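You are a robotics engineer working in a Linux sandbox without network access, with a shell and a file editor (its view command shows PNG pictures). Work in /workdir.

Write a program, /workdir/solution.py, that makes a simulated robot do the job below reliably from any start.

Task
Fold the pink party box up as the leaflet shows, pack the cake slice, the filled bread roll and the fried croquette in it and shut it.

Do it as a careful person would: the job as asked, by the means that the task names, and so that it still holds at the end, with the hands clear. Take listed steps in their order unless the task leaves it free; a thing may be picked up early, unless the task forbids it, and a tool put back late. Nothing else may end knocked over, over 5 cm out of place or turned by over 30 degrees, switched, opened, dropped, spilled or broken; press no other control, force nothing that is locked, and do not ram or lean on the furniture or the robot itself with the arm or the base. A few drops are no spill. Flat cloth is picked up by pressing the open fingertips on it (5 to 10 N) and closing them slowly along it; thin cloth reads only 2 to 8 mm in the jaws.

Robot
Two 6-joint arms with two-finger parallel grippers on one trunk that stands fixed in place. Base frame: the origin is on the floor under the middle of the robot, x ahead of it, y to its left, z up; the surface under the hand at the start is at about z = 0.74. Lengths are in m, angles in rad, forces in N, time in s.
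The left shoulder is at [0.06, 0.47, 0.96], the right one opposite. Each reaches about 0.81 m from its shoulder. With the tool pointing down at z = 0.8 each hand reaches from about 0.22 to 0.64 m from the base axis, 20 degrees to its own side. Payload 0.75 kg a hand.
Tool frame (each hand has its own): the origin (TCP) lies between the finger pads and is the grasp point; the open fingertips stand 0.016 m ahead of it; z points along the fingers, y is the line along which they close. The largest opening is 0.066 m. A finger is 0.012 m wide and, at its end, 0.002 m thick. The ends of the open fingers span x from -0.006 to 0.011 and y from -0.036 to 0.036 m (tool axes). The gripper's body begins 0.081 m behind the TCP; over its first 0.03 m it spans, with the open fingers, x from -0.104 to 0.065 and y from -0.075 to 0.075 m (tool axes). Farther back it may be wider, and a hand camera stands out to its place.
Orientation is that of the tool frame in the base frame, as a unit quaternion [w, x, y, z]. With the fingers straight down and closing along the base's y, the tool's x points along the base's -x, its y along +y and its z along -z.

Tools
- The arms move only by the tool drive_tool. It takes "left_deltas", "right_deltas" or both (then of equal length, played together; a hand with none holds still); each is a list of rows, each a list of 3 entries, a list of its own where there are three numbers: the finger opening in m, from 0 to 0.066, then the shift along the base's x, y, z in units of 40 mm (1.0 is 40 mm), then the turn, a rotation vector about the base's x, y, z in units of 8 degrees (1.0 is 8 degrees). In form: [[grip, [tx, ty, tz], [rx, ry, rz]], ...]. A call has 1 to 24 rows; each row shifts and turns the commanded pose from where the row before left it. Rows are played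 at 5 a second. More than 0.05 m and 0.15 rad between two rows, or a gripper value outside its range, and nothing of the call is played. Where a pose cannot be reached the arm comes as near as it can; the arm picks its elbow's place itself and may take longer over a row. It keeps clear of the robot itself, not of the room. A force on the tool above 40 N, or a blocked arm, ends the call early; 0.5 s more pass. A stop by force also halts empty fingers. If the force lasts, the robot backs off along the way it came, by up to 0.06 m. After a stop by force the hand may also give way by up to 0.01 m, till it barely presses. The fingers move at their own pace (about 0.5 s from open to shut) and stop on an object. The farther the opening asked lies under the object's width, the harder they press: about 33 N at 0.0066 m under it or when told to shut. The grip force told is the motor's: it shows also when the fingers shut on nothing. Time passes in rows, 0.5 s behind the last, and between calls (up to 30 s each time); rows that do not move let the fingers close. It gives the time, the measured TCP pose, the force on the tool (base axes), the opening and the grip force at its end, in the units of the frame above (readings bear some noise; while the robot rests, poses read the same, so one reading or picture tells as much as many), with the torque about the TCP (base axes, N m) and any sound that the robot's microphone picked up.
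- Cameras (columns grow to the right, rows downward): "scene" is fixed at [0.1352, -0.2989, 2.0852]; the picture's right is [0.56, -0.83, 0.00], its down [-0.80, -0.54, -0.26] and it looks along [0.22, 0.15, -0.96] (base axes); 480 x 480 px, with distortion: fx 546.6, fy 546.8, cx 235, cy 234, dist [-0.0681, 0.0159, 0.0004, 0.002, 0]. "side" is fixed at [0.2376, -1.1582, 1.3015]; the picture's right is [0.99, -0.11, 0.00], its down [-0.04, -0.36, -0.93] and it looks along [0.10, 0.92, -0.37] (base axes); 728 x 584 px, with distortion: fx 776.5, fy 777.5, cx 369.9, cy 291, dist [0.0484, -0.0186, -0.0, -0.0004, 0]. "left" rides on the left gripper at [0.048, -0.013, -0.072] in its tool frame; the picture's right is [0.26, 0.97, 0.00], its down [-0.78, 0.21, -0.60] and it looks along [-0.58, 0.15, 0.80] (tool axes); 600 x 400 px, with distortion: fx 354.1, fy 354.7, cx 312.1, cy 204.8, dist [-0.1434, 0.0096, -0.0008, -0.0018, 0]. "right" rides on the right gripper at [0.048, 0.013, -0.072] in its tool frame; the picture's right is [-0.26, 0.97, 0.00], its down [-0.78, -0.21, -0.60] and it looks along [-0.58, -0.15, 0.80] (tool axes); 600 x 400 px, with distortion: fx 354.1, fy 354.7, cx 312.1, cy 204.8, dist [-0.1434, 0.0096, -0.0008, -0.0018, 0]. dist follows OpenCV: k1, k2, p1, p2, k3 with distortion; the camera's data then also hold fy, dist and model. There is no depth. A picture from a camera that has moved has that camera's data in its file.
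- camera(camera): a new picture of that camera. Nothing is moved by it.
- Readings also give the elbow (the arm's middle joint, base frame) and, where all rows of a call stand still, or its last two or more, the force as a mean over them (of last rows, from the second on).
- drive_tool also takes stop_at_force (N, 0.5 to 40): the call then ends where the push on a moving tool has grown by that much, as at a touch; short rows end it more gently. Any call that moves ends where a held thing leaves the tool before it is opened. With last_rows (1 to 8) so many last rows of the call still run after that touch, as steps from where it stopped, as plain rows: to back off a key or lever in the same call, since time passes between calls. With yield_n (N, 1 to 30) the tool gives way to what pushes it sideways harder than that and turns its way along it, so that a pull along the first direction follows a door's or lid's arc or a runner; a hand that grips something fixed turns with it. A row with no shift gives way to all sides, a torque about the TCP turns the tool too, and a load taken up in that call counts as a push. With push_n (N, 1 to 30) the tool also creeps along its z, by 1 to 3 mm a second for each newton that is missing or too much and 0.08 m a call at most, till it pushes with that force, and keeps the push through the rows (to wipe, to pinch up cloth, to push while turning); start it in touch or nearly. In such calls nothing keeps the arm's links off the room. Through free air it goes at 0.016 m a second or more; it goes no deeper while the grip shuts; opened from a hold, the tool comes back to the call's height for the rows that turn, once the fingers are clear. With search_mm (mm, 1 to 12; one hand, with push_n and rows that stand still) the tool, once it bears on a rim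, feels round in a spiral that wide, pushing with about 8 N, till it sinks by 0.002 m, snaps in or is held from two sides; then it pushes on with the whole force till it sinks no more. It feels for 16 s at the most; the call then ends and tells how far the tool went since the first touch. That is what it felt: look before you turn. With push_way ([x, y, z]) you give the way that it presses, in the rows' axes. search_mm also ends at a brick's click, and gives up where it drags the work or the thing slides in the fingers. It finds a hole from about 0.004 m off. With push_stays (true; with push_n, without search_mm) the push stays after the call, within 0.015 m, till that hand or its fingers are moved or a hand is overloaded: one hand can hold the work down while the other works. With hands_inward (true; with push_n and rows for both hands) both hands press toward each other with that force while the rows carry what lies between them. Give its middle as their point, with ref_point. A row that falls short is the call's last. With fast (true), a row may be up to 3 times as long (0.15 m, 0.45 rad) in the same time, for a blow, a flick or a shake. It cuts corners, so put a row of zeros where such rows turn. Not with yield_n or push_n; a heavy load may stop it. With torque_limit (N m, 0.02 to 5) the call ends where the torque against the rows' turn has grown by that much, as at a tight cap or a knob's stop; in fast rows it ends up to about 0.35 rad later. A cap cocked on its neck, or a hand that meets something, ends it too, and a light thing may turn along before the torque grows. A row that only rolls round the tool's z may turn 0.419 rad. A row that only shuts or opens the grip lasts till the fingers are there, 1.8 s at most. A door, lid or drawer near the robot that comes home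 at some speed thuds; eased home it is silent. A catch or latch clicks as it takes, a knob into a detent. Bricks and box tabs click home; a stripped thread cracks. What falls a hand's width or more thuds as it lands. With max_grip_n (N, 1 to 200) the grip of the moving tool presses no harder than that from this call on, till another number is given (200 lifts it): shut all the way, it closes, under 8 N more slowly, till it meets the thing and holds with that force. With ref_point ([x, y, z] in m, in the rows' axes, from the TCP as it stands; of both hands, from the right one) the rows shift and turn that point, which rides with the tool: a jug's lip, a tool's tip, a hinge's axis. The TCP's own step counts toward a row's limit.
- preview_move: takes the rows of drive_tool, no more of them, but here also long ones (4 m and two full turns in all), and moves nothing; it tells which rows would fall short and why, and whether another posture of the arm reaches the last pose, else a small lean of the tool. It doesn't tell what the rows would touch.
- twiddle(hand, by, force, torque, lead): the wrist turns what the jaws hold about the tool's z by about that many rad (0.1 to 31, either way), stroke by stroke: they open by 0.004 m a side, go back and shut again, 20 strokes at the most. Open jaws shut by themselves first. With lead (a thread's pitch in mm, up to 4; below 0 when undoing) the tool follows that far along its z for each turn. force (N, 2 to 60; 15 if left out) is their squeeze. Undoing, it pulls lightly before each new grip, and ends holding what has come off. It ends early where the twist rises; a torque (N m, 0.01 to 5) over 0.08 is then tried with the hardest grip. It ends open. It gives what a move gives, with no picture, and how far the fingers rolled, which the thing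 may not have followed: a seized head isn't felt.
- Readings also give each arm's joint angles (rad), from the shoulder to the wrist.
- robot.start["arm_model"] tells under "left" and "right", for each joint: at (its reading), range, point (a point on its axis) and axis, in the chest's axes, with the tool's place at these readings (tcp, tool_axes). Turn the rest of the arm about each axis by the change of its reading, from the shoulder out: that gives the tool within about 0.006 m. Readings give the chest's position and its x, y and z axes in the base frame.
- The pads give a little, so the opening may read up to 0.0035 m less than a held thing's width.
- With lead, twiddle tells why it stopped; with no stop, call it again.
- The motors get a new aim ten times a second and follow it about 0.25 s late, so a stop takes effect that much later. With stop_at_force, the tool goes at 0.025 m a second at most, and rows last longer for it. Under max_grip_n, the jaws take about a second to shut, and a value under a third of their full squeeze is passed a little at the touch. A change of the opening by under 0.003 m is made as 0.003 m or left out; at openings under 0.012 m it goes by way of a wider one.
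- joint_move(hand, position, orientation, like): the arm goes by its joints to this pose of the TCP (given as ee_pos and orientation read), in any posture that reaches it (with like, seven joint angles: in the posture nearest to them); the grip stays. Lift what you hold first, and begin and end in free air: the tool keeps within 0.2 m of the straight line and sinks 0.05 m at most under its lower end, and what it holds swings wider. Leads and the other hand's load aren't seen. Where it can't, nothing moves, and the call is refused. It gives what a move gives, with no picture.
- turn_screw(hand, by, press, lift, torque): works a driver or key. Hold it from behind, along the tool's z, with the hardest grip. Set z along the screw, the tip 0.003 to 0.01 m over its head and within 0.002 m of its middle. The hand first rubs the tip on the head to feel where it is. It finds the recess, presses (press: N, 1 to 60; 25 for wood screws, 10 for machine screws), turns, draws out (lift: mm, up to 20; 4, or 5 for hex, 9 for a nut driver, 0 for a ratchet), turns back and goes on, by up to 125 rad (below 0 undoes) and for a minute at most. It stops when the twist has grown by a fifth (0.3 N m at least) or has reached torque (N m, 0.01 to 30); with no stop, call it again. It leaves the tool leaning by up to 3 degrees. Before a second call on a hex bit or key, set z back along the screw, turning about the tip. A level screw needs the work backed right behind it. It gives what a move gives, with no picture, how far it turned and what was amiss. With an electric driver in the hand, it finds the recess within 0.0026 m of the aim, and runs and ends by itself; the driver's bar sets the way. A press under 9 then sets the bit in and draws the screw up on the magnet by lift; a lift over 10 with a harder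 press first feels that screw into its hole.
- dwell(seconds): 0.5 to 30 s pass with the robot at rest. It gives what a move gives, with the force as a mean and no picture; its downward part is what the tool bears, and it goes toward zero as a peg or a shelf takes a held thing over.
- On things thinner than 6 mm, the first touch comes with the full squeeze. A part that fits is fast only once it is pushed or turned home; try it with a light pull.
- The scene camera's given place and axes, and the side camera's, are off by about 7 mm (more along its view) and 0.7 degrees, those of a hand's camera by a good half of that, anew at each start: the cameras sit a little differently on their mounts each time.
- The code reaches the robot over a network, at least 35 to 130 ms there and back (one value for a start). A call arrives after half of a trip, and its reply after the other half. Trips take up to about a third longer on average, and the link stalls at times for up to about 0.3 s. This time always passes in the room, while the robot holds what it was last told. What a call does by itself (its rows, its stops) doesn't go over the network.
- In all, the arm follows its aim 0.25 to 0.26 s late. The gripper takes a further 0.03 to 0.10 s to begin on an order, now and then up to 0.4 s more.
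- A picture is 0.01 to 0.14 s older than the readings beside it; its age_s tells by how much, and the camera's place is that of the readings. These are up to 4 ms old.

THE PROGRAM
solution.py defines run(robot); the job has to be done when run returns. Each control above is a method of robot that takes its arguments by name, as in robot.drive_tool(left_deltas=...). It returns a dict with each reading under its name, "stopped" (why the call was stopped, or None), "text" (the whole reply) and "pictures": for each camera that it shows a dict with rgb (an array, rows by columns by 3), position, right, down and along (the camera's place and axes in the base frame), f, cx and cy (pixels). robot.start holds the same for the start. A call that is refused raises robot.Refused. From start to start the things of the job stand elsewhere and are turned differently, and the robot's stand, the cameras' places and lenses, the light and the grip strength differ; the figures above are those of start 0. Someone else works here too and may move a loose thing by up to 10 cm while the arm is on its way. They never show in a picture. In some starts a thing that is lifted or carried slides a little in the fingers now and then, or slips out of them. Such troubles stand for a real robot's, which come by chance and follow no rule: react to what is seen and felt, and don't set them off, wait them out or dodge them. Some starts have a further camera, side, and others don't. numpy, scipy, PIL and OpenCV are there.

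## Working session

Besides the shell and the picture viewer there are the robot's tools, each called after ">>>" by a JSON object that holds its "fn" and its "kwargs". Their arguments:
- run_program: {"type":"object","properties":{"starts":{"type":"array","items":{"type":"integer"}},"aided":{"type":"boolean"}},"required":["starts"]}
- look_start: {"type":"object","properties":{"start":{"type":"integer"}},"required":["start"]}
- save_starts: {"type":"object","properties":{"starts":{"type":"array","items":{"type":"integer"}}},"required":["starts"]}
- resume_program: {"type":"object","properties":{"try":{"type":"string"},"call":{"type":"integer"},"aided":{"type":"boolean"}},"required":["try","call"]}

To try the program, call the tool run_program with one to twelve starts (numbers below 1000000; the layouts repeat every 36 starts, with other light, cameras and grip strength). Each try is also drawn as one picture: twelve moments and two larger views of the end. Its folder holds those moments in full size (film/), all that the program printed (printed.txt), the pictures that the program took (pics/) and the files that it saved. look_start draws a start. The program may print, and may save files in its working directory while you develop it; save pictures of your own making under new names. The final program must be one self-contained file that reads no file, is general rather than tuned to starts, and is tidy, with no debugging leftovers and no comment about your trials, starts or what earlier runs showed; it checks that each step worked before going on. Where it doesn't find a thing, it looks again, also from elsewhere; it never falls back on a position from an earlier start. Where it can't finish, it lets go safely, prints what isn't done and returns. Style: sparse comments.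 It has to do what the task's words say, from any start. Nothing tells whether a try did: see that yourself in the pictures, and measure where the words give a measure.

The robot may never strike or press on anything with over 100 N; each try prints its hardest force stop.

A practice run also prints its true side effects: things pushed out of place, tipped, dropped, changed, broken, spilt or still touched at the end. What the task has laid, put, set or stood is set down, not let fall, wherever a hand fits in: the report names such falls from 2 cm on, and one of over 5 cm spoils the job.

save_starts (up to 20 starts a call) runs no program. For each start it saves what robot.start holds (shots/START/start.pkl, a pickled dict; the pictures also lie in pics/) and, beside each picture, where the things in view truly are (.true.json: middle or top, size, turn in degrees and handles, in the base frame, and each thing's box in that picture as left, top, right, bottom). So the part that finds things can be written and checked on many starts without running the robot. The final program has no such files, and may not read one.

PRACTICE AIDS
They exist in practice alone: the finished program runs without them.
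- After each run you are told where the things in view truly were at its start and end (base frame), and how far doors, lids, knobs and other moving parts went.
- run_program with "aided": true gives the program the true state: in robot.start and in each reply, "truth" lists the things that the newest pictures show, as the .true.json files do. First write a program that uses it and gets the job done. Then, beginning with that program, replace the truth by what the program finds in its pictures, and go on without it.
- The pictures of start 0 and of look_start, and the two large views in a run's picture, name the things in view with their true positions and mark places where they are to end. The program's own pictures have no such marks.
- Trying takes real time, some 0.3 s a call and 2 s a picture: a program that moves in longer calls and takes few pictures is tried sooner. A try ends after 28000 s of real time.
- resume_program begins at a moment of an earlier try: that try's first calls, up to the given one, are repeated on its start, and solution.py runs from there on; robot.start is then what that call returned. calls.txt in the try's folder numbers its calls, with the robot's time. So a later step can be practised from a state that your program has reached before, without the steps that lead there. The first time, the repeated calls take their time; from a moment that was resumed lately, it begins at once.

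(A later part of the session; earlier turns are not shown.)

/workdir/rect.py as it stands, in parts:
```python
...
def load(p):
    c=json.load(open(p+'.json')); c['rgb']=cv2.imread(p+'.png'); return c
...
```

>>> {"fn": "run_program", "kwargs": {"starts": [0], "aided": true}}

```text
start 0: the program ran to its end; ended at 33 s after 26 calls; force stops 0; side effects: cajita is still touched; picture: runs/014_start0/film.png
truly, at the start (base frame, m): pink party box middle [0.442, 0.023, 0.741], turned 6.0 degrees; cake slice middle [0.299, -0.232, 0.754], turned -64.0 degrees; pink party box inside top [0.442, 0.025, 0.743], turned 6.0 degrees; filled bread roll middle [0.508, -0.228, 0.754], turned -114.0 degrees; fried croquette middle [0.609, -0.286, 0.75], turned 136.0 degrees; pink party box left side middle [0.332, 0.012, 0.741], turned to -0.0 degrees (shut 90.0, open 0.0); pink party box inner wall middle [0.459, -0.136, 0.741], turned to -0.0 degrees (shut 90.0, open 0.0); pink party box left front ear middle [0.342, -0.08, 0.741], turned to -0.0 degrees (shut 90.0, open 0.0); pink party box left back ear middle [0.322, 0.104, 0.741], turned to 0.0 degrees (shut 90.0, open 0.0); pink party box wall top middle [0.455, -0.104, 0.741], turned to -0.0 degrees (shut 90.0, open 0.0); pink party box front wall middle [0.452, -0.072, 0.741], turned to -0.0 degrees (shut 90.0, open 0.0); pink party box back wall middle [0.432, 0.119, 0.741], turned to -0.0 degrees (shut 90.0, open 0.0); pink party box left lid wing middle [0.324, 0.201, 0.741], turned to 0.0 degrees (shut 90.0, open 0.0); pink party box lid middle [0.422, 0.209, 0.741], turned to -0.0 degrees (shut 90.0, open 0.0); pink party box right side middle [0.552, 0.035, 0.741], turned to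 -0.0 degrees (shut 90.0, open 0.0); pink party box right front ear middle [0.562, -0.057, 0.741], turned to -0.0 degrees (shut 90.0, open 0.0)
truly, at the end (base frame, m): pink party box middle [0.45, 0.027, 0.741], turned 5.0 degrees; cake slice middle [0.299, -0.232, 0.754], turned -64.0 degrees; pink party box inside top [0.45, 0.028, 0.743], turned 5.0 degrees; filled bread roll middle [0.508, -0.228, 0.754], turned -114.0 degrees; fried croquette middle [0.609, -0.286, 0.75], turned 136.0 degrees; pink party box right side middle [0.56, 0.037, 0.742], turned to 0.0 degrees (shut 90.0, open 0.0); pink party box left side middle [0.342, 0.017, 0.752], turned to 21.2 degrees (shut 90.0, open 0.0); pink party box right back ear middle [0.552, 0.129, 0.742], turned to 0.1 degrees (shut 90.0, open 0.0); pink party box back wall middle [0.441, 0.122, 0.741], turned to 0.0 degrees (shut 90.0, open 0.0); pink party box left back ear middle [0.334, 0.109, 0.752], turned to 0.0 degrees (shut 90.0, open 0.0); pink party box left front ear middle [0.35, -0.075, 0.752], turned to 0.0 degrees (shut 90.0, open 0.0); pink party box right front ear middle [0.568, -0.056, 0.742], turned to 0.0 degrees (shut 90.0, open 0.0); pink party box front wall middle [0.458, -0.069, 0.742], turned to 0.1 degrees (shut 90.0, open 0.0); pink party box wall top middle [0.461, -0.101, 0.742], turned to -0.0 degrees (shut 90.0, open 0.0); pink party box inner wall middle [0.464, -0.133, 0.742], turned to -0.0 degrees (shut 90.0, open 0.0); pink party box right lid wing middle [0.531, 0.224, 0.742], turned to 0.0 degrees (shut 90.0, open 0.0)
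truly, parts that move: pink party box left side turns from 90 (shut) to 0 (open) degrees: -0 at the start, -0 to 52.6 on the way, 21.2 at the end; pink party box inner wall turns from 90 (shut) to 0 (open) degrees: -0 at the start, -0 to -0 on the way, -0 at the end; pink party box left front ear turns from 90 (shut) to 0 (open) degrees: -0 at the start, -0 to -0 on the way, 0 at the end; pink party box left back ear turns from 90 (shut) to 0 (open) degrees: 0 at the start, 0 to 0 on the way, 0 at the end; pink party box wall top turns from 90 (shut) to 0 (open) degrees: -0 at the start, -0 to -0 on the way, -0 at the end; pink party box front wall turns from 90 (shut) to 0 (open) degrees: -0 at the start, -0 to 0.1 on the way, 0.1 at the end; pink party box back wall turns from 90 (shut) to 0 (open) degrees: -0 at the start, -0 to -0 on the way, 0 at the end; pink party box left lid wing turns from 90 (shut) to 0 (open) degrees: 0 at the start, 0 to 0 on the way, 0 at the end
#6 lean15 f12 r: e=[1.6 0.1 1.1] r=0.4 F=[-15 -11   2] g=66.1  | ls=1 box=444,24,6
#7 a4 r: e=[2.7 1.3 1.6] r=0.5 F=[-8  4 -4] g=66.1  | ls=5 box=444,25,6
#8 a8 r: e=[2.8 1.5 1.3] r=0.5 F=[-9 -2 -5] g=66.1  | ls=9 box=445,25,6
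#9 a12 r: e=[3.  1.9 2.1] r=0.7 F=[-8  2 -5] g=66.1  | ls=14 box=445,25,6
#10 a16 r: e=[ 38.5 -13.   10.5] r=3.6 F=[ 0 -1 -5] g=66.1  |  box=445,25,6
#12 lean12 f16 r: e=[0.7 1.1 0.5] r=0.7 F=[-16 -10   2] g=66.1  |  box=446,25,5
#13 a4 r: e=[3.8 1.3 0. ] r=1.3 F=[-11  -2  -5] g=66.1  | ls=3 box=449,26,6
#14 a8 r: e=[4.1 2.3 1.2] r=1.4 F=[-10   0  -5] g=66.1  | ls=9 box=449,26,5
#15 a12 r: e=[3.9 2.5 0.3] r=1.4 F=[-12  -2  -5] g=66.1  | ls=12 box=449,26,5
#16 a16 r: e=[ 3.8  3.  -0. ] r=1.6 F=[-12  -2  -4] g=66.1  | ls=16 box=449,26,5
#17 a20 r: e=[4.2 3.1 1.1] r=1.7 F=[-12  -3  -3] g=66.1  | ls=21 box=450,27,5
#18 a25 r: e=[5.7 3.6 4.8] r=2.0 F=[-12  -6  -2] g=66.1  | ls=29 box=450,27,5
#19 a30 r: e=[11.2  4.2 11.3] r=2.8 F=[-11  -2   1] g=66.1  | ls=42 box=450,27,5
#20 a35 r: e=[16.7  3.9 15.2] r=3.0 F=[-7 -3  0] g=66.1  | ls=53 box=450,27,5
#21 a40 r: e=[33.2 -8.1 11.9] r=3.5 F=[-1 -2 -2] g=66.1  | ls=21 box=450,27,5
#22 a50 r: e=[16.9 -5.1  6. ] r=1.8 F=[-5 -9  1] g=66.1  | ls=21 box=450,27,5
#25 release r: e=[-2.8  1.1 -3.9] r=0.6 F=[ 6 10 -3] g=66.1  | ls=21 box=450,27,5
```

```bash
cd /workdir && ls -la . dev runs | head -80 && cat dev/kin.py && cat dev/x1.py && cat dev/e3.py
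```

```text
.:
total 56
drwxr-xr-x  8 agent agent 4096 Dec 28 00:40 .
drwxr-xr-x 22 root  root  4096 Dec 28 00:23 ..
-rw-r--r--  1 agent agent 1390 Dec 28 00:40 an1.py
drwxr-xr-x  2 agent agent 4096 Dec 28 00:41 dev
-rw-r--r--  1 agent agent 1006 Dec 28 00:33 mont.py
drwxr-xr-x  2 agent agent 4096 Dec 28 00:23 pics
-rw-r--r--  1 agent agent  875 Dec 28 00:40 r1.py
-rw-r--r--  1 agent agent  767 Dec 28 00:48 rect.py
drwxr-xr-x 16 agent agent 4096 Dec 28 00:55 runs
drwxr-xr-x 38 agent agent 4096 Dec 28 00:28 shots
-rw-r--r--  1 agent agent 7284 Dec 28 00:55 solution.py
drwxr-xr-x  3 agent agent 4096 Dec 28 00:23 start0
drwxr-xr-x  2 agent agent 4096 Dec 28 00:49 v

dev:
total 40
drwxr-xr-x 2 agent agent 4096 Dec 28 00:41 .
drwxr-xr-x 8 agent agent 4096 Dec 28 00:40 ..
-rw-r--r-- 1 agent agent  956 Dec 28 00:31 e1.py
-rw-r--r-- 1 agent agent  879 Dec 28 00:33 e2.py
-rw-r--r-- 1 agent agent 1106 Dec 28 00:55 e3.py
-rw-r--r-- 1 agent agent 1106 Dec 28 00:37 e4.py
-rw-r--r-- 1 agent agent 1151 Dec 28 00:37 kin.py
-rw-r--r-- 1 agent agent 3760 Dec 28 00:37 x0.py
-rw-r--r-- 1 agent agent 6178 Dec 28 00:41 x1.py

runs:
total 64
drwxr-xr-x 16 agent agent 4096 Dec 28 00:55 .
drwxr-xr-x  8 agent agent 4096 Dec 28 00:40 ..
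drwxr-xr-x  4 agent agent 4096 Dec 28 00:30 003_start0
drwxr-xr-x  4 agent agent 4096 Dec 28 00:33 004_start0
drwxr-xr-x  4 agent agent 4096 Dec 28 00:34 005_start0
drwxr-xr-x  4 agent agent 4096 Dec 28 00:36 006_start0
drwxr-xr-x  4 agent agent 4096 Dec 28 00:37 007_start0
drwxr-xr-x  4 agent agent 4096 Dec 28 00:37 007_start1
drwxr-xr-x  4 agent agent 4096 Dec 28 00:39 008_start0
drwxr-xr-x  4 agent agent 4096 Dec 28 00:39 008_start1
drwxr-xr-x  4 agent agent 4096 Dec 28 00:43 009_start0
drwxr-xr-x  4 agent agent 4096 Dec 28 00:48 010_start0
drwxr-xr-x  4 agent agent 4096 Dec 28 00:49 011_start0
drwxr-xr-x  4 agent agent 4096 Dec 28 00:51 012_start0
drwxr-xr-x  4 agent agent 4096 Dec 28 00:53 013_start0
drwxr-xr-x  4 agent agent 4096 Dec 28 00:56 014_start0
class Kin:
    def __init__(s,m,chest=(0,0,0.9599)):
        k=[0,1,3,4,5,6]
        s.at=np.array(m['at'])[k]; s.rng=np.array(m['range'])[k]
        s.pt=np.array(m['point'])[k]+chest; s.ax=np.array([unit(a) for a in np.array(m['axis'])[k]])
        s.tcp=np.array(m['tcp'])+chest
        u,_,v=np.linalg.svd(np.array(m['tool_axes']).T); s.R0=u@v
    def fk(s,q,jac=False):
        R=np.eye(3); t=np.zeros(3); A=[];P=[]
        Rs=Rot.from_rotvec(s.ax*(q-s.at)[:,None]).as_matrix()
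        for i in range(6):
            A.append(R@s.ax[i]); P.append(R@s.pt[i]+t)
            t=t+R@(s.pt[i]-Rs[i]@s.pt[i]); R=R@Rs[i]
        p=R@s.tcp+t; R=R@s.R0
        if not jac: return p,R
        A=np.array(A);P=np.array(P)
        return p,R,np.vstack([np.cross(A,p-P).T,A.T])
    def ik(s,p,R,q):
        q=np.array(q,float)
        for _ in range(40):
            p0,R0,J=s.fk(q,True); e=np.r_[p-p0,Rot.from_matrix(R@R0.T).as_rotvec()]
            if np.abs(e).max()<1e-6: break
            d=J.T@np.linalg.solve(J@J.T+1e-6*np.eye(6),e); q+=d*min(1,0.3/np.abs(d).max())
        return q
def joints(r,h): return np.array(r[h+'_joint angles'])[[0,1,3,4,5,6]]
import numpy as np, time, cv2, pickle
from scipy.spatial.transform import Rotation as Rot
np.set_printoptions(precision=1,suppress=True,linewidth=160)
D=np.pi/180
def unit(v): v=np.asarray(v,float); return v/np.linalg.norm(v)
def q2R(q): return Rot.from_quat([q[1],q[2],q[3],q[0]]).as_matrix()
def rot(axis,deg): return Rot.from_rotvec(unit(axis)*deg*D).as_matrix()
def rv(R): return Rot.from_matrix(R).as_rotvec()
def frame(z,y):
    z=unit(z); y=np.asarray(y,float); y=unit(y-z*(y@z)); return np.column_stack([np.cross(y,z),y,z])
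X,Y,Z=np.eye(3)
TIP=np.array([0.0,0,0.016])
LAG=np.array([5.3,11.3,8.3,3.5,2.6,5.5])*1e-3
SAG=np.array([0,63,0,0,40,0])*1e-3
KP=np.array([110,130,170,50,60,25.])
class Kin:
    def __init__(s,m,chest=(0,0,0.9599)):
        k=[0,1,3,4,5,6]
        s.at=np.array(m['at'])[k]; s.rng=np.array(m['range'])[k]
        s.pt=np.array(m['point'])[k]+chest; s.ax=np.array([unit(a) for a in np.array(m['axis'])[k]])
        s.tcp=np.array(m['tcp'])+chest
        u,_,v=np.linalg.svd(np.array(m['tool_axes']).T); s.R0=u@v
    def fk(s,q,jac=False):
        R=np.eye(3); t=np.zeros(3); A=[];P=[]
        Rs=Rot.from_rotvec(s.ax*(q-s.at)[:,None]).as_matrix()
        for i in range(6):
            A.append(R@s.ax[i]); P.append(R@s.pt[i]+t)
            t=t+R@(s.pt[i]-Rs[i]@s.pt[i]); R=R@Rs[i]
        p=R@s.tcp+t; R=R@s.R0
        if not jac: return p,R
        A=np.array(A);P=np.array(P)
        return p,R,np.vstack([np.cross(A,p-P).T,A.T])
    def ik(s,p,R,q):
        q=np.array(q,float)
        for _ in range(40):
            p0,R0,J=s.fk(q,True); e=np.r_[p-p0,Rot.from_matrix(R@R0.T).as_rotvec()]
            if np.abs(e).max()<1e-6: break
            d=J.T@np.linalg.solve(J@J.T+1e-6*np.eye(6),e); q+=d*min(1,0.3/np.abs(d).max())
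        return q
def joints(r,h): return np.array(r[h+'_joint angles'])[[0,1,3,4,5,6]]
class Arm:
    def __init__(s,start,h):
        s.h=h; s.kin=Kin(start['arm_model'][h]); s.bias=np.zeros(6); s.read(start)
        s.side=-np.sign(s.sag(s.q))*0.0; s.qd=s.q.copy(); s.load=np.zeros(6)
        s.cmd=s.kin.fk(s.q-s.sag(s.q)); s.g=min(0.066,start[h+'_grip_width']); s.gd=s.g
    def sag(s,q): return -SAG*s.kin.fk(q,True)[2][2]
    def read(s,r):
        s.p=np.array(r[s.h+'_ee_pos']); s.R=q2R(r[s.h+'_orientation']); s.q=s.kin.ik(s.p,s.R,joints(r,s.h))
        s.tip=s.p+s.R@TIP; s.F=np.array(r[s.h+'_wrist_force']); s.width=r[s.h+'_grip_width']
    def row(s,P,R,g,F):
        q=s.kin.ik(P-R@TIP,R,s.qd); _,_,J=s.kin.fk(q,True)
        s.side=np.clip(s.side+(q-s.qd)/0.002,-1,1); s.qd=q
        s.load=J.T@np.r_[F,np.cross(R@TIP,F)]/KP
        p,Rc=s.kin.fk(q+SAG*J[2]-s.bias+LAG*s.side+s.load)
        dp=p-s.cmd[0]; dr=rv(Rc@s.cmd[1].T); k=max(1,np.linalg.norm(dp)/0.0495,np.linalg.norm(dr)/0.149)
        dp/=k; dr/=k; s.cmd=(s.cmd[0]+dp,Rot.from_rotvec(dr).as_matrix()@s.cmd[1])
        return [float(g),list(dp/0.04),list(dr/(8*D))]
    def aim(s):
        p,R=s.kin.fk(s.qd); return p+R@TIP,R
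class Bot:
    def __init__(s,robot):
        s.robot=robot; s.r=robot.start; s.T={}; s.n=0
        s.a={h:Arm(robot.start,h) for h in('left','right')}; s.note(s.r)
        for a in s.a.values(): a.Fd=np.zeros(3)
    def note(s,r):
        s.cur={t['name'].replace('pink party box ','').replace('pink party ',''):t for t in r.get('truth',[])}
        s.T.update(s.cur)
    def pic(s,c):
        r=s.robot.camera(camera=c); s.n+=1; s.note(r); return r['pictures'][c]
    def ang(s):
        ab=lambda n:''.join(w[0] for w in n.split()) if n!='lid' else 'lid'
        if 'box' not in s.T: return ''
        b=s.T['box']
        return ' '.join(f"{ab(n)}={t['now']:.0f}" for n,t in sorted(s.cur.items()) if 'now' in t and abs(t['now'])>0.6)+f" box={b['centre'][0]*1000:.0f},{b['centre'][1]*1000:.0f},{b['yaw']:.0f}"+(f" t{b['tilt']}" if b['tilt'] else '')
    def go(s,left=None,right=None,v=0.03,w=6,hold=0,tag='',free=False,quiet=False,**kw):
        ways={}
        for h,way in(('left',left),('right',right)):
            if way is None: continue
            if isinstance(way,tuple): way=[way]
            a=s.a[h]; o=[];g=a.g;P,R=a.aim()
            for e in way:
                e=tuple(e)+(None,)*4
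                P=P if e[0] is None else np.array(e[0],float); R=R if e[1] is None else e[1]; g=g if e[2] is None else e[2]
                o.append((P,R,g,np.zeros(3) if e[3] is None else np.array(e[3],float)))
            ways[h]=o
        m=max(len(w_) for w_ in ways.values())
        for h in ways: ways[h]+= [ways[h][-1]]*(m-len(ways[h]))
        n=[1]*m
        for h,way in ways.items():
            p,R=s.a[h].aim(); F=s.a[h].Fd
            for i,(p1,R1,g,F1) in enumerate(way):
                n[i]=max(n[i],*np.ceil([np.linalg.norm(p1-p)/v-1e-3,np.linalg.norm(rv(R1@R.T))/(w*D)-1e-3,np.linalg.norm(F1-F)/4]).astype(int)); p,R,F=p1,R1,F1
        rows={}
        for h,way in ways.items():
            a=s.a[h]; p,R=a.aim(); g=a.g; F=a.Fd; out=[]
            for (p1,R1,g1,F1),k in zip(way,n):
                d=rv(R1@R.T)
                for i in range(1,k+1):
                    t=i/k; out.append(a.row(p+(p1-p)*t,Rot.from_rotvec(d*t).as_matrix()@R,g+(g1-g)*t,F+(F1-F)*t))
                p,R,g,F=p1,R1,g1,F1
            a.g=g; a.Fd=F; rows[h]=out+[[g,[0,0,0],[0,0,0]]]*hold
        N=len(next(iter(rows.values())))
        for i in range(0,N,24):
            s.r=s.robot.drive_tool(**{h+'_deltas':r[i:i+24] for h,r in rows.items()},**kw); s.n+=1
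            if s.r['stopped']: break
        s.note(s.r)
        extra=[l for l in s.r['text'].split('\n') if not l.startswith(('time','left_','right_','chest','left joints','right joints'))]
        msg=f"#{s.n} {tag} "
        for a in s.a.values(): a.read(s.r)
        for h,way in ways.items():
            a=s.a[h]; P,R=a.aim()
            msg+=f"{h[0]}: e={(a.tip-P)*1000} r={np.linalg.norm(rv(a.R@R.T))/D:.1f} F={np.round(a.F).astype(int)} g={a.width*1000:.1f} "
            if free: a.bias+=0.8*(a.q-a.qd); a.qd=a.q.copy()
        if not quiet or extra: print(msg,'|',s.ang(),*extra)
        return s.r
def boxframe(b):
    t=b.T['box']; c=np.array(t['centre']); c[2]=0.74; R=rot(Z,t['yaw'])
    return (lambda x,y,z:c+R@np.array([x,y,z])/1000),R
def run(robot):
    b=Bot(robot); B,Rb=boxframe(b)
    RL=rot(X,-40)@frame(-Z,Y)
    RR=Rb@frame(-Z,-X)
    b.go(left=(B(60,0,60),RL,0.0),right=(B(-140,0,100),RR,0.066),free=True,quiet=True)
    b.go(left=(B(60,0,15),),right=(B(-140,0,25),),v=0.015,free=True,quiet=True)
    b.go(left=[(B(60,0,3),),(None,None,None,[0,0,-16])],v=0.004,quiet=True)
    b.pic('side')
    def at(x,z,F=None): return (B(x,0,z)-RR[:,1]*0.033,RR,None,F)
    def arc(a,r,f=0): return at(-81.5-r*np.cos(a*D),r*np.sin(a*D),Rb@[f,0,0])
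    for lean,f in((15,12),(12,16)):
        B,Rb=boxframe(b); RR=Rb@rot(Y,-lean)@frame(-Z,-X)
        b.go(right=at(-150,15),quiet=True,free=True)
        b.go(right=[at(-147,0),at(-147,0,[0,0,-2]),at(-139,0,[0,0,-2]),at(-139,0,Rb@[f,0,-2])],v=0.004,tag=f'lean{lean} f{f}')
        for a in (4,8,12,16,20,25,30,35,40,50):
            b.go(right=arc(a,58,f*min(1,(60-a)/30)),v=0.004,tag=f'a{a}')
            if a>=8 and b.T['left side']['now']<2: break
        else: break
    else: return
    b.pic('side'); b.pic('right')
    b.go(right=arc(40,85),v=0.004,hold=3,tag='release')
    b.pic('side')
```

View /workdir/start0/pics/000_side.png

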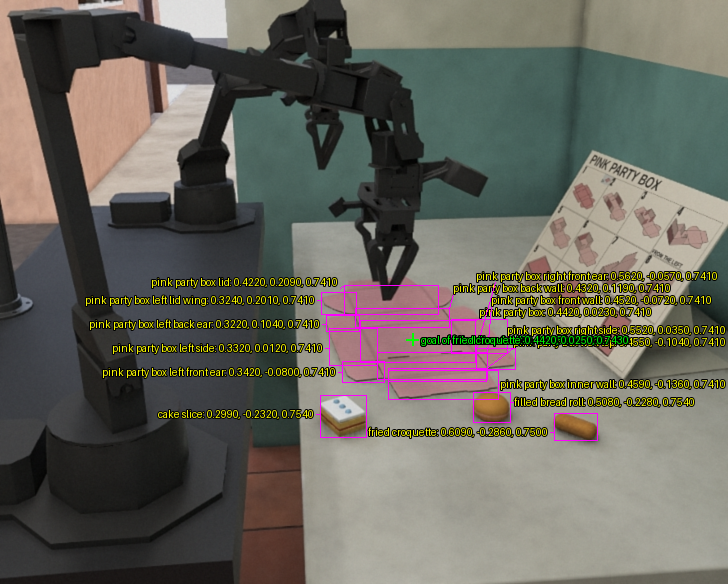

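```bash
cd /workdir && ls -la v pics runs/014_start0 runs/014_start0/pics && python3 -c "
import json
t=json.load(open('shots/0/pics/000_side.true.json'))
for x in (t if isinstance(t,list) else t.get('things',t)): print(x)
"; cat runs/014_start0/printed.txt | tail -30; cat rect.py r1.py mont.py
```

```text
pics:
total 8
drwxr-xr-x 2 agent agent 4096 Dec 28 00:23 .
drwxr-xr-x 8 agent agent 4096 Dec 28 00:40 ..

runs/014_start0:
total 976
drwxr-xr-x  4 agent agent   4096 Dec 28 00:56 .
drwxr-xr-x 16 agent agent   4096 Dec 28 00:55 ..
-rw-r--r--  1 agent agent    516 Jan  1  1970 calls.txt
drwxr-xr-x  2 agent agent   4096 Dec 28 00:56 film
-rw-r--r--  1 agent agent 964796 Jan  1  1970 film.png
drwxr-xr-x  2 agent agent   4096 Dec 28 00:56 pics
-rw-r--r--  1 agent agent   1321 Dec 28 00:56 printed.txt
-rw-r--r--  1 agent agent   7284 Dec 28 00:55 solution.py

runs/014_start0/pics:
total 3152
drwxr-xr-x 2 agent agent   4096 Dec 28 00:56 .
drwxr-xr-x 4 agent agent   4096 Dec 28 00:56 ..
-rw-r--r-- 1 agent agent    277 Jan  1  1970 000_left.json
-rw-r--r-- 1 agent agent 260030 Jan  1  1970 000_left.png
-rw-r--r-- 1 agent agent    280 Jan  1  1970 000_right.json
-rw-r--r-- 1 agent agent 257873 Jan  1  1970 000_right.png
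-rw-r--r-- 1 agent agent    275 Jan  1  1970 000_scene.json
-rw-r--r-- 1 agent agent 326891 Jan  1  1970 000_scene.png
-rw-r--r-- 1 agent agent    276 Jan  1  1970 000_side.json
-rw-r--r-- 1 agent agent 518353 Jan  1  1970 000_side.png
-rw-r--r-- 1 agent agent    276 Jan  1  1970 005_side.json
-rw-r--r-- 1 agent agent 515597 Jan  1  1970 005_side.png
-rw-r--r-- 1 agent agent    276 Jan  1  1970 028_side.json
-rw-r--r-- 1 agent agent 516383 Jan  1  1970 028_side.png
-rw-r--r-- 1 agent agent    281 Jan  1  1970 029_right.json
-rw-r--r-- 1 agent agent 259651 Jan  1  1970 029_right.png
-rw-r--r-- 1 agent agent    276 Jan  1  1970 031_side.json
-rw-r--r-- 1 agent agent 516631 Jan  1  1970 031_side.png

v:
total 13300
drwxr-xr-x 2 agent agent    4096 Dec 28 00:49 .
drwxr-xr-x 8 agent agent    4096 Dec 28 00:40 ..
-rw-r--r-- 1 agent agent  615905 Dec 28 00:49 a.png
-rw-r--r-- 1 agent agent  805963 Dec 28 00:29 b.png
-rw-r--r-- 1 agent agent  899871 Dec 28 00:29 c.png
-rw-r--r-- 1 agent agent 3660992 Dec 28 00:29 m0.png
-rw-r--r-- 1 agent agent 3870710 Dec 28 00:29 m1.png
-rw-r--r-- 1 agent agent 3750313 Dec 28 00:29 m2.png
{'name': 'pink party box', 'centre': [0.442, 0.023, 0.741], 'size': [0.163, 0.133, 0.003], 'yaw': 6.0, 'tilt': 0, 'foot_top_z': [0.74, 0.743], 'box': [360, 320, 475, 362]}
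{'name': 'cake slice', 'centre': [0.299, -0.232, 0.754], 'size': [0.054, 0.042, 0.028], 'yaw': -64.0, 'tilt': 0, 'foot_top_z': [0.74, 0.768], 'box': [320, 395, 366, 437]}
{'name': 'pink party box inside', 'top': [0.442, 0.025, 0.743], 'size': [0.136, 0.096], 'yaw': 6.0}
{'name': 'filled bread roll', 'centre': [0.508, -0.228, 0.754], 'size': [0.051, 0.051, 0.028], 'yaw': -114.0, 'tilt': 0, 'foot_top_z': [0.74, 0.768], 'box': [473, 392, 510, 422]}
{'name': 'fried croquette', 'centre': [0.609, -0.286, 0.75], 'size': [0.058, 0.024, 0.021], 'yaw': 136.0, 'tilt': 0, 'foot_top_z': [0.74, 0.761], 'box': [554, 413, 597, 440]}
{'name': 'pink party box left side', 'centre': [0.332, 0.012, 0.741], 'moves': 'turns', 'axis': [-0.11, 0.99, 0.0], 'pivot': [0.361, 0.015, 0.741], 'now': -0.0, 'shut_open': [90.0, 0.0], 'box': [329, 328, 377, 365]}
{'name': 'pink party box inner wall', 'centre': [0.459, -0.136, 0.741], 'handles': [[0.461, -0.156, 0.741]], 'moves': 'turns', 'axis': [-0.99, -0.11, 0.0], 'pivot': [0.456, -0.107, 0.741], 'now': -0.0, 'shut_open': [90.0, 0.0], 'box': [388, 370, 498, 399]}
{'name': 'pink party box left front ear', 'centre': [0.342, -0.08, 0.741], 'handles': [[0.355, -0.102, 0.741]], 'moves': 'turns', 'axis': [-0.99, -0.11, 0.0], 'pivot': [0.338, -0.051, 0.741], 'now': -0.0, 'shut_open': [90.0, 0.0], 'box': [342, 361, 384, 382]}
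{'name': 'pink party box left back ear', 'centre': [0.322, 0.104, 0.741], 'handles': [[0.331, 0.128, 0.741]], 'moves': 'turns', 'axis': [0.99, 0.11, 0.0], 'pivot': [0.325, 0.075, 0.741], 'now': 0.0, 'shut_open': [90.0, 0.0], 'box': [326, 315, 359, 331]}
{'name': 'pink party box wall top', 'centre': [0.455, -0.104, 0.741], 'moves': 'turns', 'axis': [-0.99, -0.11, 0.0], 'pivot': [0.455, -0.1, 0.741], 'now': -0.0, 'shut_open': [90.0, 0.0], 'box': [388, 368, 486, 381]}
{'name': 'pink party box front wall', 'centre': [0.452, -0.072, 0.741], 'moves': 'turns', 'axis': [-0.99, -0.11, 0.0], 'pivot': [0.449, -0.043, 0.741], 'now': -0.0, 'shut_open': [90.0, 0.0], 'box': [377, 352, 487, 379]}
{'name': 'pink party box back wall', 'centre': [0.432, 0.119, 0.741], 'moves': 'turns', 'axis': [0.99, 0.11, 0.0], 'pivot': [0.435, 0.09, 0.741], 'now': -0.0, 'shut_open': [90.0, 0.0], 'box': [355, 308, 449, 327]}
{'name': 'pink party box left lid wing', 'centre': [0.324, 0.201, 0.741], 'handles': [[0.302, 0.214, 0.741]], 'moves': 'turns', 'axis': [-0.11, 0.99, 0.0], 'pivot': [0.346, 0.201, 0.741], 'now': 0.0, 'shut_open': [90.0, 0.0], 'box': [321, 292, 356, 314]}
{'name': 'pink party box lid', 'centre': [0.422, 0.209, 0.741], 'moves': 'turns', 'axis': [0.99, 0.11, 0.0], 'pivot': [0.429, 0.147, 0.741], 'now': -0.0, 'shut_open': [90.0, 0.0], 'box': [344, 285, 438, 314]}
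{'name': 'pink party box right side', 'centre': [0.552, 0.035, 0.741], 'moves': 'turns', 'axis': [0.11, -0.99, 0.0], 'pivot': [0.523, 0.032, 0.741], 'now': -0.0, 'shut_open': [90.0, 0.0], 'box': [451, 319, 507, 353]}
{'name': 'pink party box right front ear', 'centre': [0.562, -0.057, 0.741], 'handles': [[0.56, -0.08, 0.741]], 'moves': 'turns', 'axis': [-0.99, -0.11, 0.0], 'pivot': [0.559, -0.028, 0.741], 'now': -0.0, 'shut_open': [90.0, 0.0], 'box': [476, 348, 515, 369]}
#6 lean15 f12 r: e=[1.6 0.1 1.1] r=0.4 F=[-15 -11   2] g=66.1  | ls=1 box=444,24,6
#7 a4 r: e=[2.7 1.3 1.6] r=0.5 F=[-8  4 -4] g=66.1  | ls=5 box=444,25,6
#8 a8 r: e=[2.8 1.5 1.3] r=0.5 F=[-9 -2 -5] g=66.1  | ls=9 box=445,25,6
#9 a12 r: e=[3.  1.9 2.1] r=0.7 F=[-8  2 -5] g=66.1  | ls=14 box=445,25,6
#10 a16 r: e=[ 38.5 -13.   10.5] r=3.6 F=[ 0 -1 -5] g=66.1  |  box=445,25,6
#12 lean12 f16 r: e=[0.7 1.1 0.5] r=0.7 F=[-16 -10   2] g=66.1  |  box=446,25,5
#13 a4 r: e=[3.8 1.3 0. ] r=1.3 F=[-11  -2  -5] g=66.1  | ls=3 box=449,26,6
#14 a8 r: e=[4.1 2.3 1.2] r=1.4 F=[-10   0  -5] g=66.1  | ls=9 box=449,26,5
#15 a12 r: e=[3.9 2.5 0.3] r=1.4 F=[-12  -2  -5] g=66.1  | ls=12 box=449,26,5
#16 a16 r: e=[ 3.8  3.  -0. ] r=1.6 F=[-12  -2  -4] g=66.1  | ls=16 box=449,26,5
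#17 a20 r: e=[4.2 3.1 1.1] r=1.7 F=[-12  -3  -3] g=66.1  | ls=21 box=450,27,5
#18 a25 r: e=[5.7 3.6 4.8] r=2.0 F=[-12  -6  -2] g=66.1  | ls=29 box=450,27,5
#19 a30 r: e=[11.2  4.2 11.3] r=2.8 F=[-11  -2   1] g=66.1  | ls=42 box=450,27,5
#20 a35 r: e=[16.7  3.9 15.2] r=3.0 F=[-7 -3  0] g=66.1  | ls=53 box=450,27,5
#21 a40 r: e=[33.2 -8.1 11.9] r=3.5 F=[-1 -2 -2] g=66.1  | ls=21 box=450,27,5
#22 a50 r: e=[16.9 -5.1  6. ] r=1.8 F=[-5 -9  1] g=66.1  | ls=21 box=450,27,5
#25 release r: e=[-2.8  1.1 -3.9] r=0.6 F=[ 6 10 -3] g=66.1  | ls=21 box=450,27,5
import json,sys,numpy as np,cv2
def load(p):
    c=json.load(open(p+'.json')); c['rgb']=cv2.imread(p+'.png'); return c
def proj(c,P):
    R=np.array([c['right'],c['down'],c['along']]); q=(P-np.array(c['position']))@R.T
    x=q[...,0]/q[...,2]; y=q[...,1]/q[...,2]; k1,k2,p1,p2,k3=c['dist']; r=x*x+y*y
    s=1+k1*r+k2*r*r
    return np.stack([c['f']*(x*s+2*p1*x*y+p2*(r+2*x*x))+c['cx'], c['fy']*(y*s+p1*(r+2*y*y)+2*p2*x*y)+c['cy']],-1)
def unproj(c,uv,z):
    K=np.array([[c['f'],0,c['cx']],[0,c['fy'],c['cy']],[0,0,1]])
    n=cv2.undistortPoints(np.array(uv,float).reshape(-1,1,2),K,np.array(c['dist'],float)).reshape(-1,2)
    d=np.c_[n,np.ones(len(n))]@np.array([c['right'],c['down'],c['along']]); p=np.array(c['position'])
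    return p+d*((z-p[2])/d[:,2])[:,None]
from rect import *
import sys
def rectify(c,cen,yaw,s=3,z=0.743):
    ys,xs=np.meshgrid(np.arange(-210*s,320*s)/s,np.arange(-160*s,160*s)/s)
    a=np.radians(yaw); P=np.stack([cen[0]+(xs*np.cos(a)-ys*np.sin(a))/1000,cen[1]+(xs*np.sin(a)+ys*np.cos(a))/1000,xs*0+z],-1)
    uv=proj(c,P).astype(np.float32)
    return cv2.remap(c['rgb'],uv[...,0],uv[...,1],cv2.INTER_CUBIC)
if __name__=='__main__':
    ims=[rectify(load('runs/005_start0/pics/'+n),(0.442,0.023),6.2,1.5) for n in ['015_left','017_left','020_left','025_right','027_right','000_left']]
    for im in ims:
        for x in(-139.7,-81.5,81.5,139.7): cv2.line(im,(0,int((x+160)*1.5)),(900,int((x+160)*1.5)),(0,255,0),1)
        for y in(-188.5,-66.6,66.7,124.6,247.1): cv2.line(im,(int((y+210)*1.5),0),(int((y+210)*1.5),900),(0,255,0),1)
    cv2.imwrite('v/a.png',np.vstack([np.hstack(ims[i:i+2]) for i in(0,2,4)]))
import sys,glob,cv2,numpy as np,os
# usage: mont.py run cols scale name[:x0,y0,x1,y1] ...
run=sorted(glob.glob('runs/*'))[-1] if sys.argv[1]=='last' else glob.glob(f'runs/{sys.argv[1]}_*')[0]
if os.path.exists("v/a.png"): os.remove("v/a.png")
cols=int(sys.argv[2]); W=int(sys.argv[3]); ims=[]
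for a in sys.argv[4:]:
    n,_,c=a.partition(':')
    for f in sorted(glob.glob(f'{run}/pics/{n}.png') or glob.glob(f'{run}/{n}.png')):
        im=cv2.imread(f)
        if c: x0,y0,x1,y1=map(int,c.split(',')); im=im[y0:y1,x0:x1]
        im=cv2.resize(im,(W,int(W*im.shape[0]/im.shape[1])),interpolation=cv2.INTER_CUBIC if W>im.shape[1] else cv2.INTER_AREA)
        cv2.putText(im,os.path.basename(f)[:-4],(4,16),0,0.55,(0,255,255),2); ims.append(im)
rows=[]
for i in range(0,len(ims),cols):
    r=ims[i:i+cols]; H=max(x.shape[0] for x in r)
    r=[np.pad(x,((0,H-x.shape[0]),(0,0),(0,0))) for x in r]+[np.zeros((H,W,3),np.uint8)]*(cols-len(r))
    rows.append(np.hstack(r))
cv2.imwrite('v/a.png',np.vstack(rows))
```

```bash
cd /workdir && ls runs/005_start0/pics runs/004_start0/pics | grep png | tr '\n' ' '; python3 mont.py 004 2 700 '0*_right' '0*_left'; python3 -c "
import cv2; print(cv2.imread('v/a.png').shape)"
```

```text
000_left.png 000_right.png 000_scene.png 000_side.png 003_left.png 004_side.png 015_left.png 016_side.png 027_right.png 028_side.png 037_right.png 038_side.png 045_right.png 046_side.png 000_left.png 000_right.png 000_scene.png 000_side.png 003_side.png 006_side.png 008_side.png 010_side.png 013_side.png 015_left.png 017_left.png 020_left.png 025_right.png 027_right.png (1864, 1400, 3)
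```

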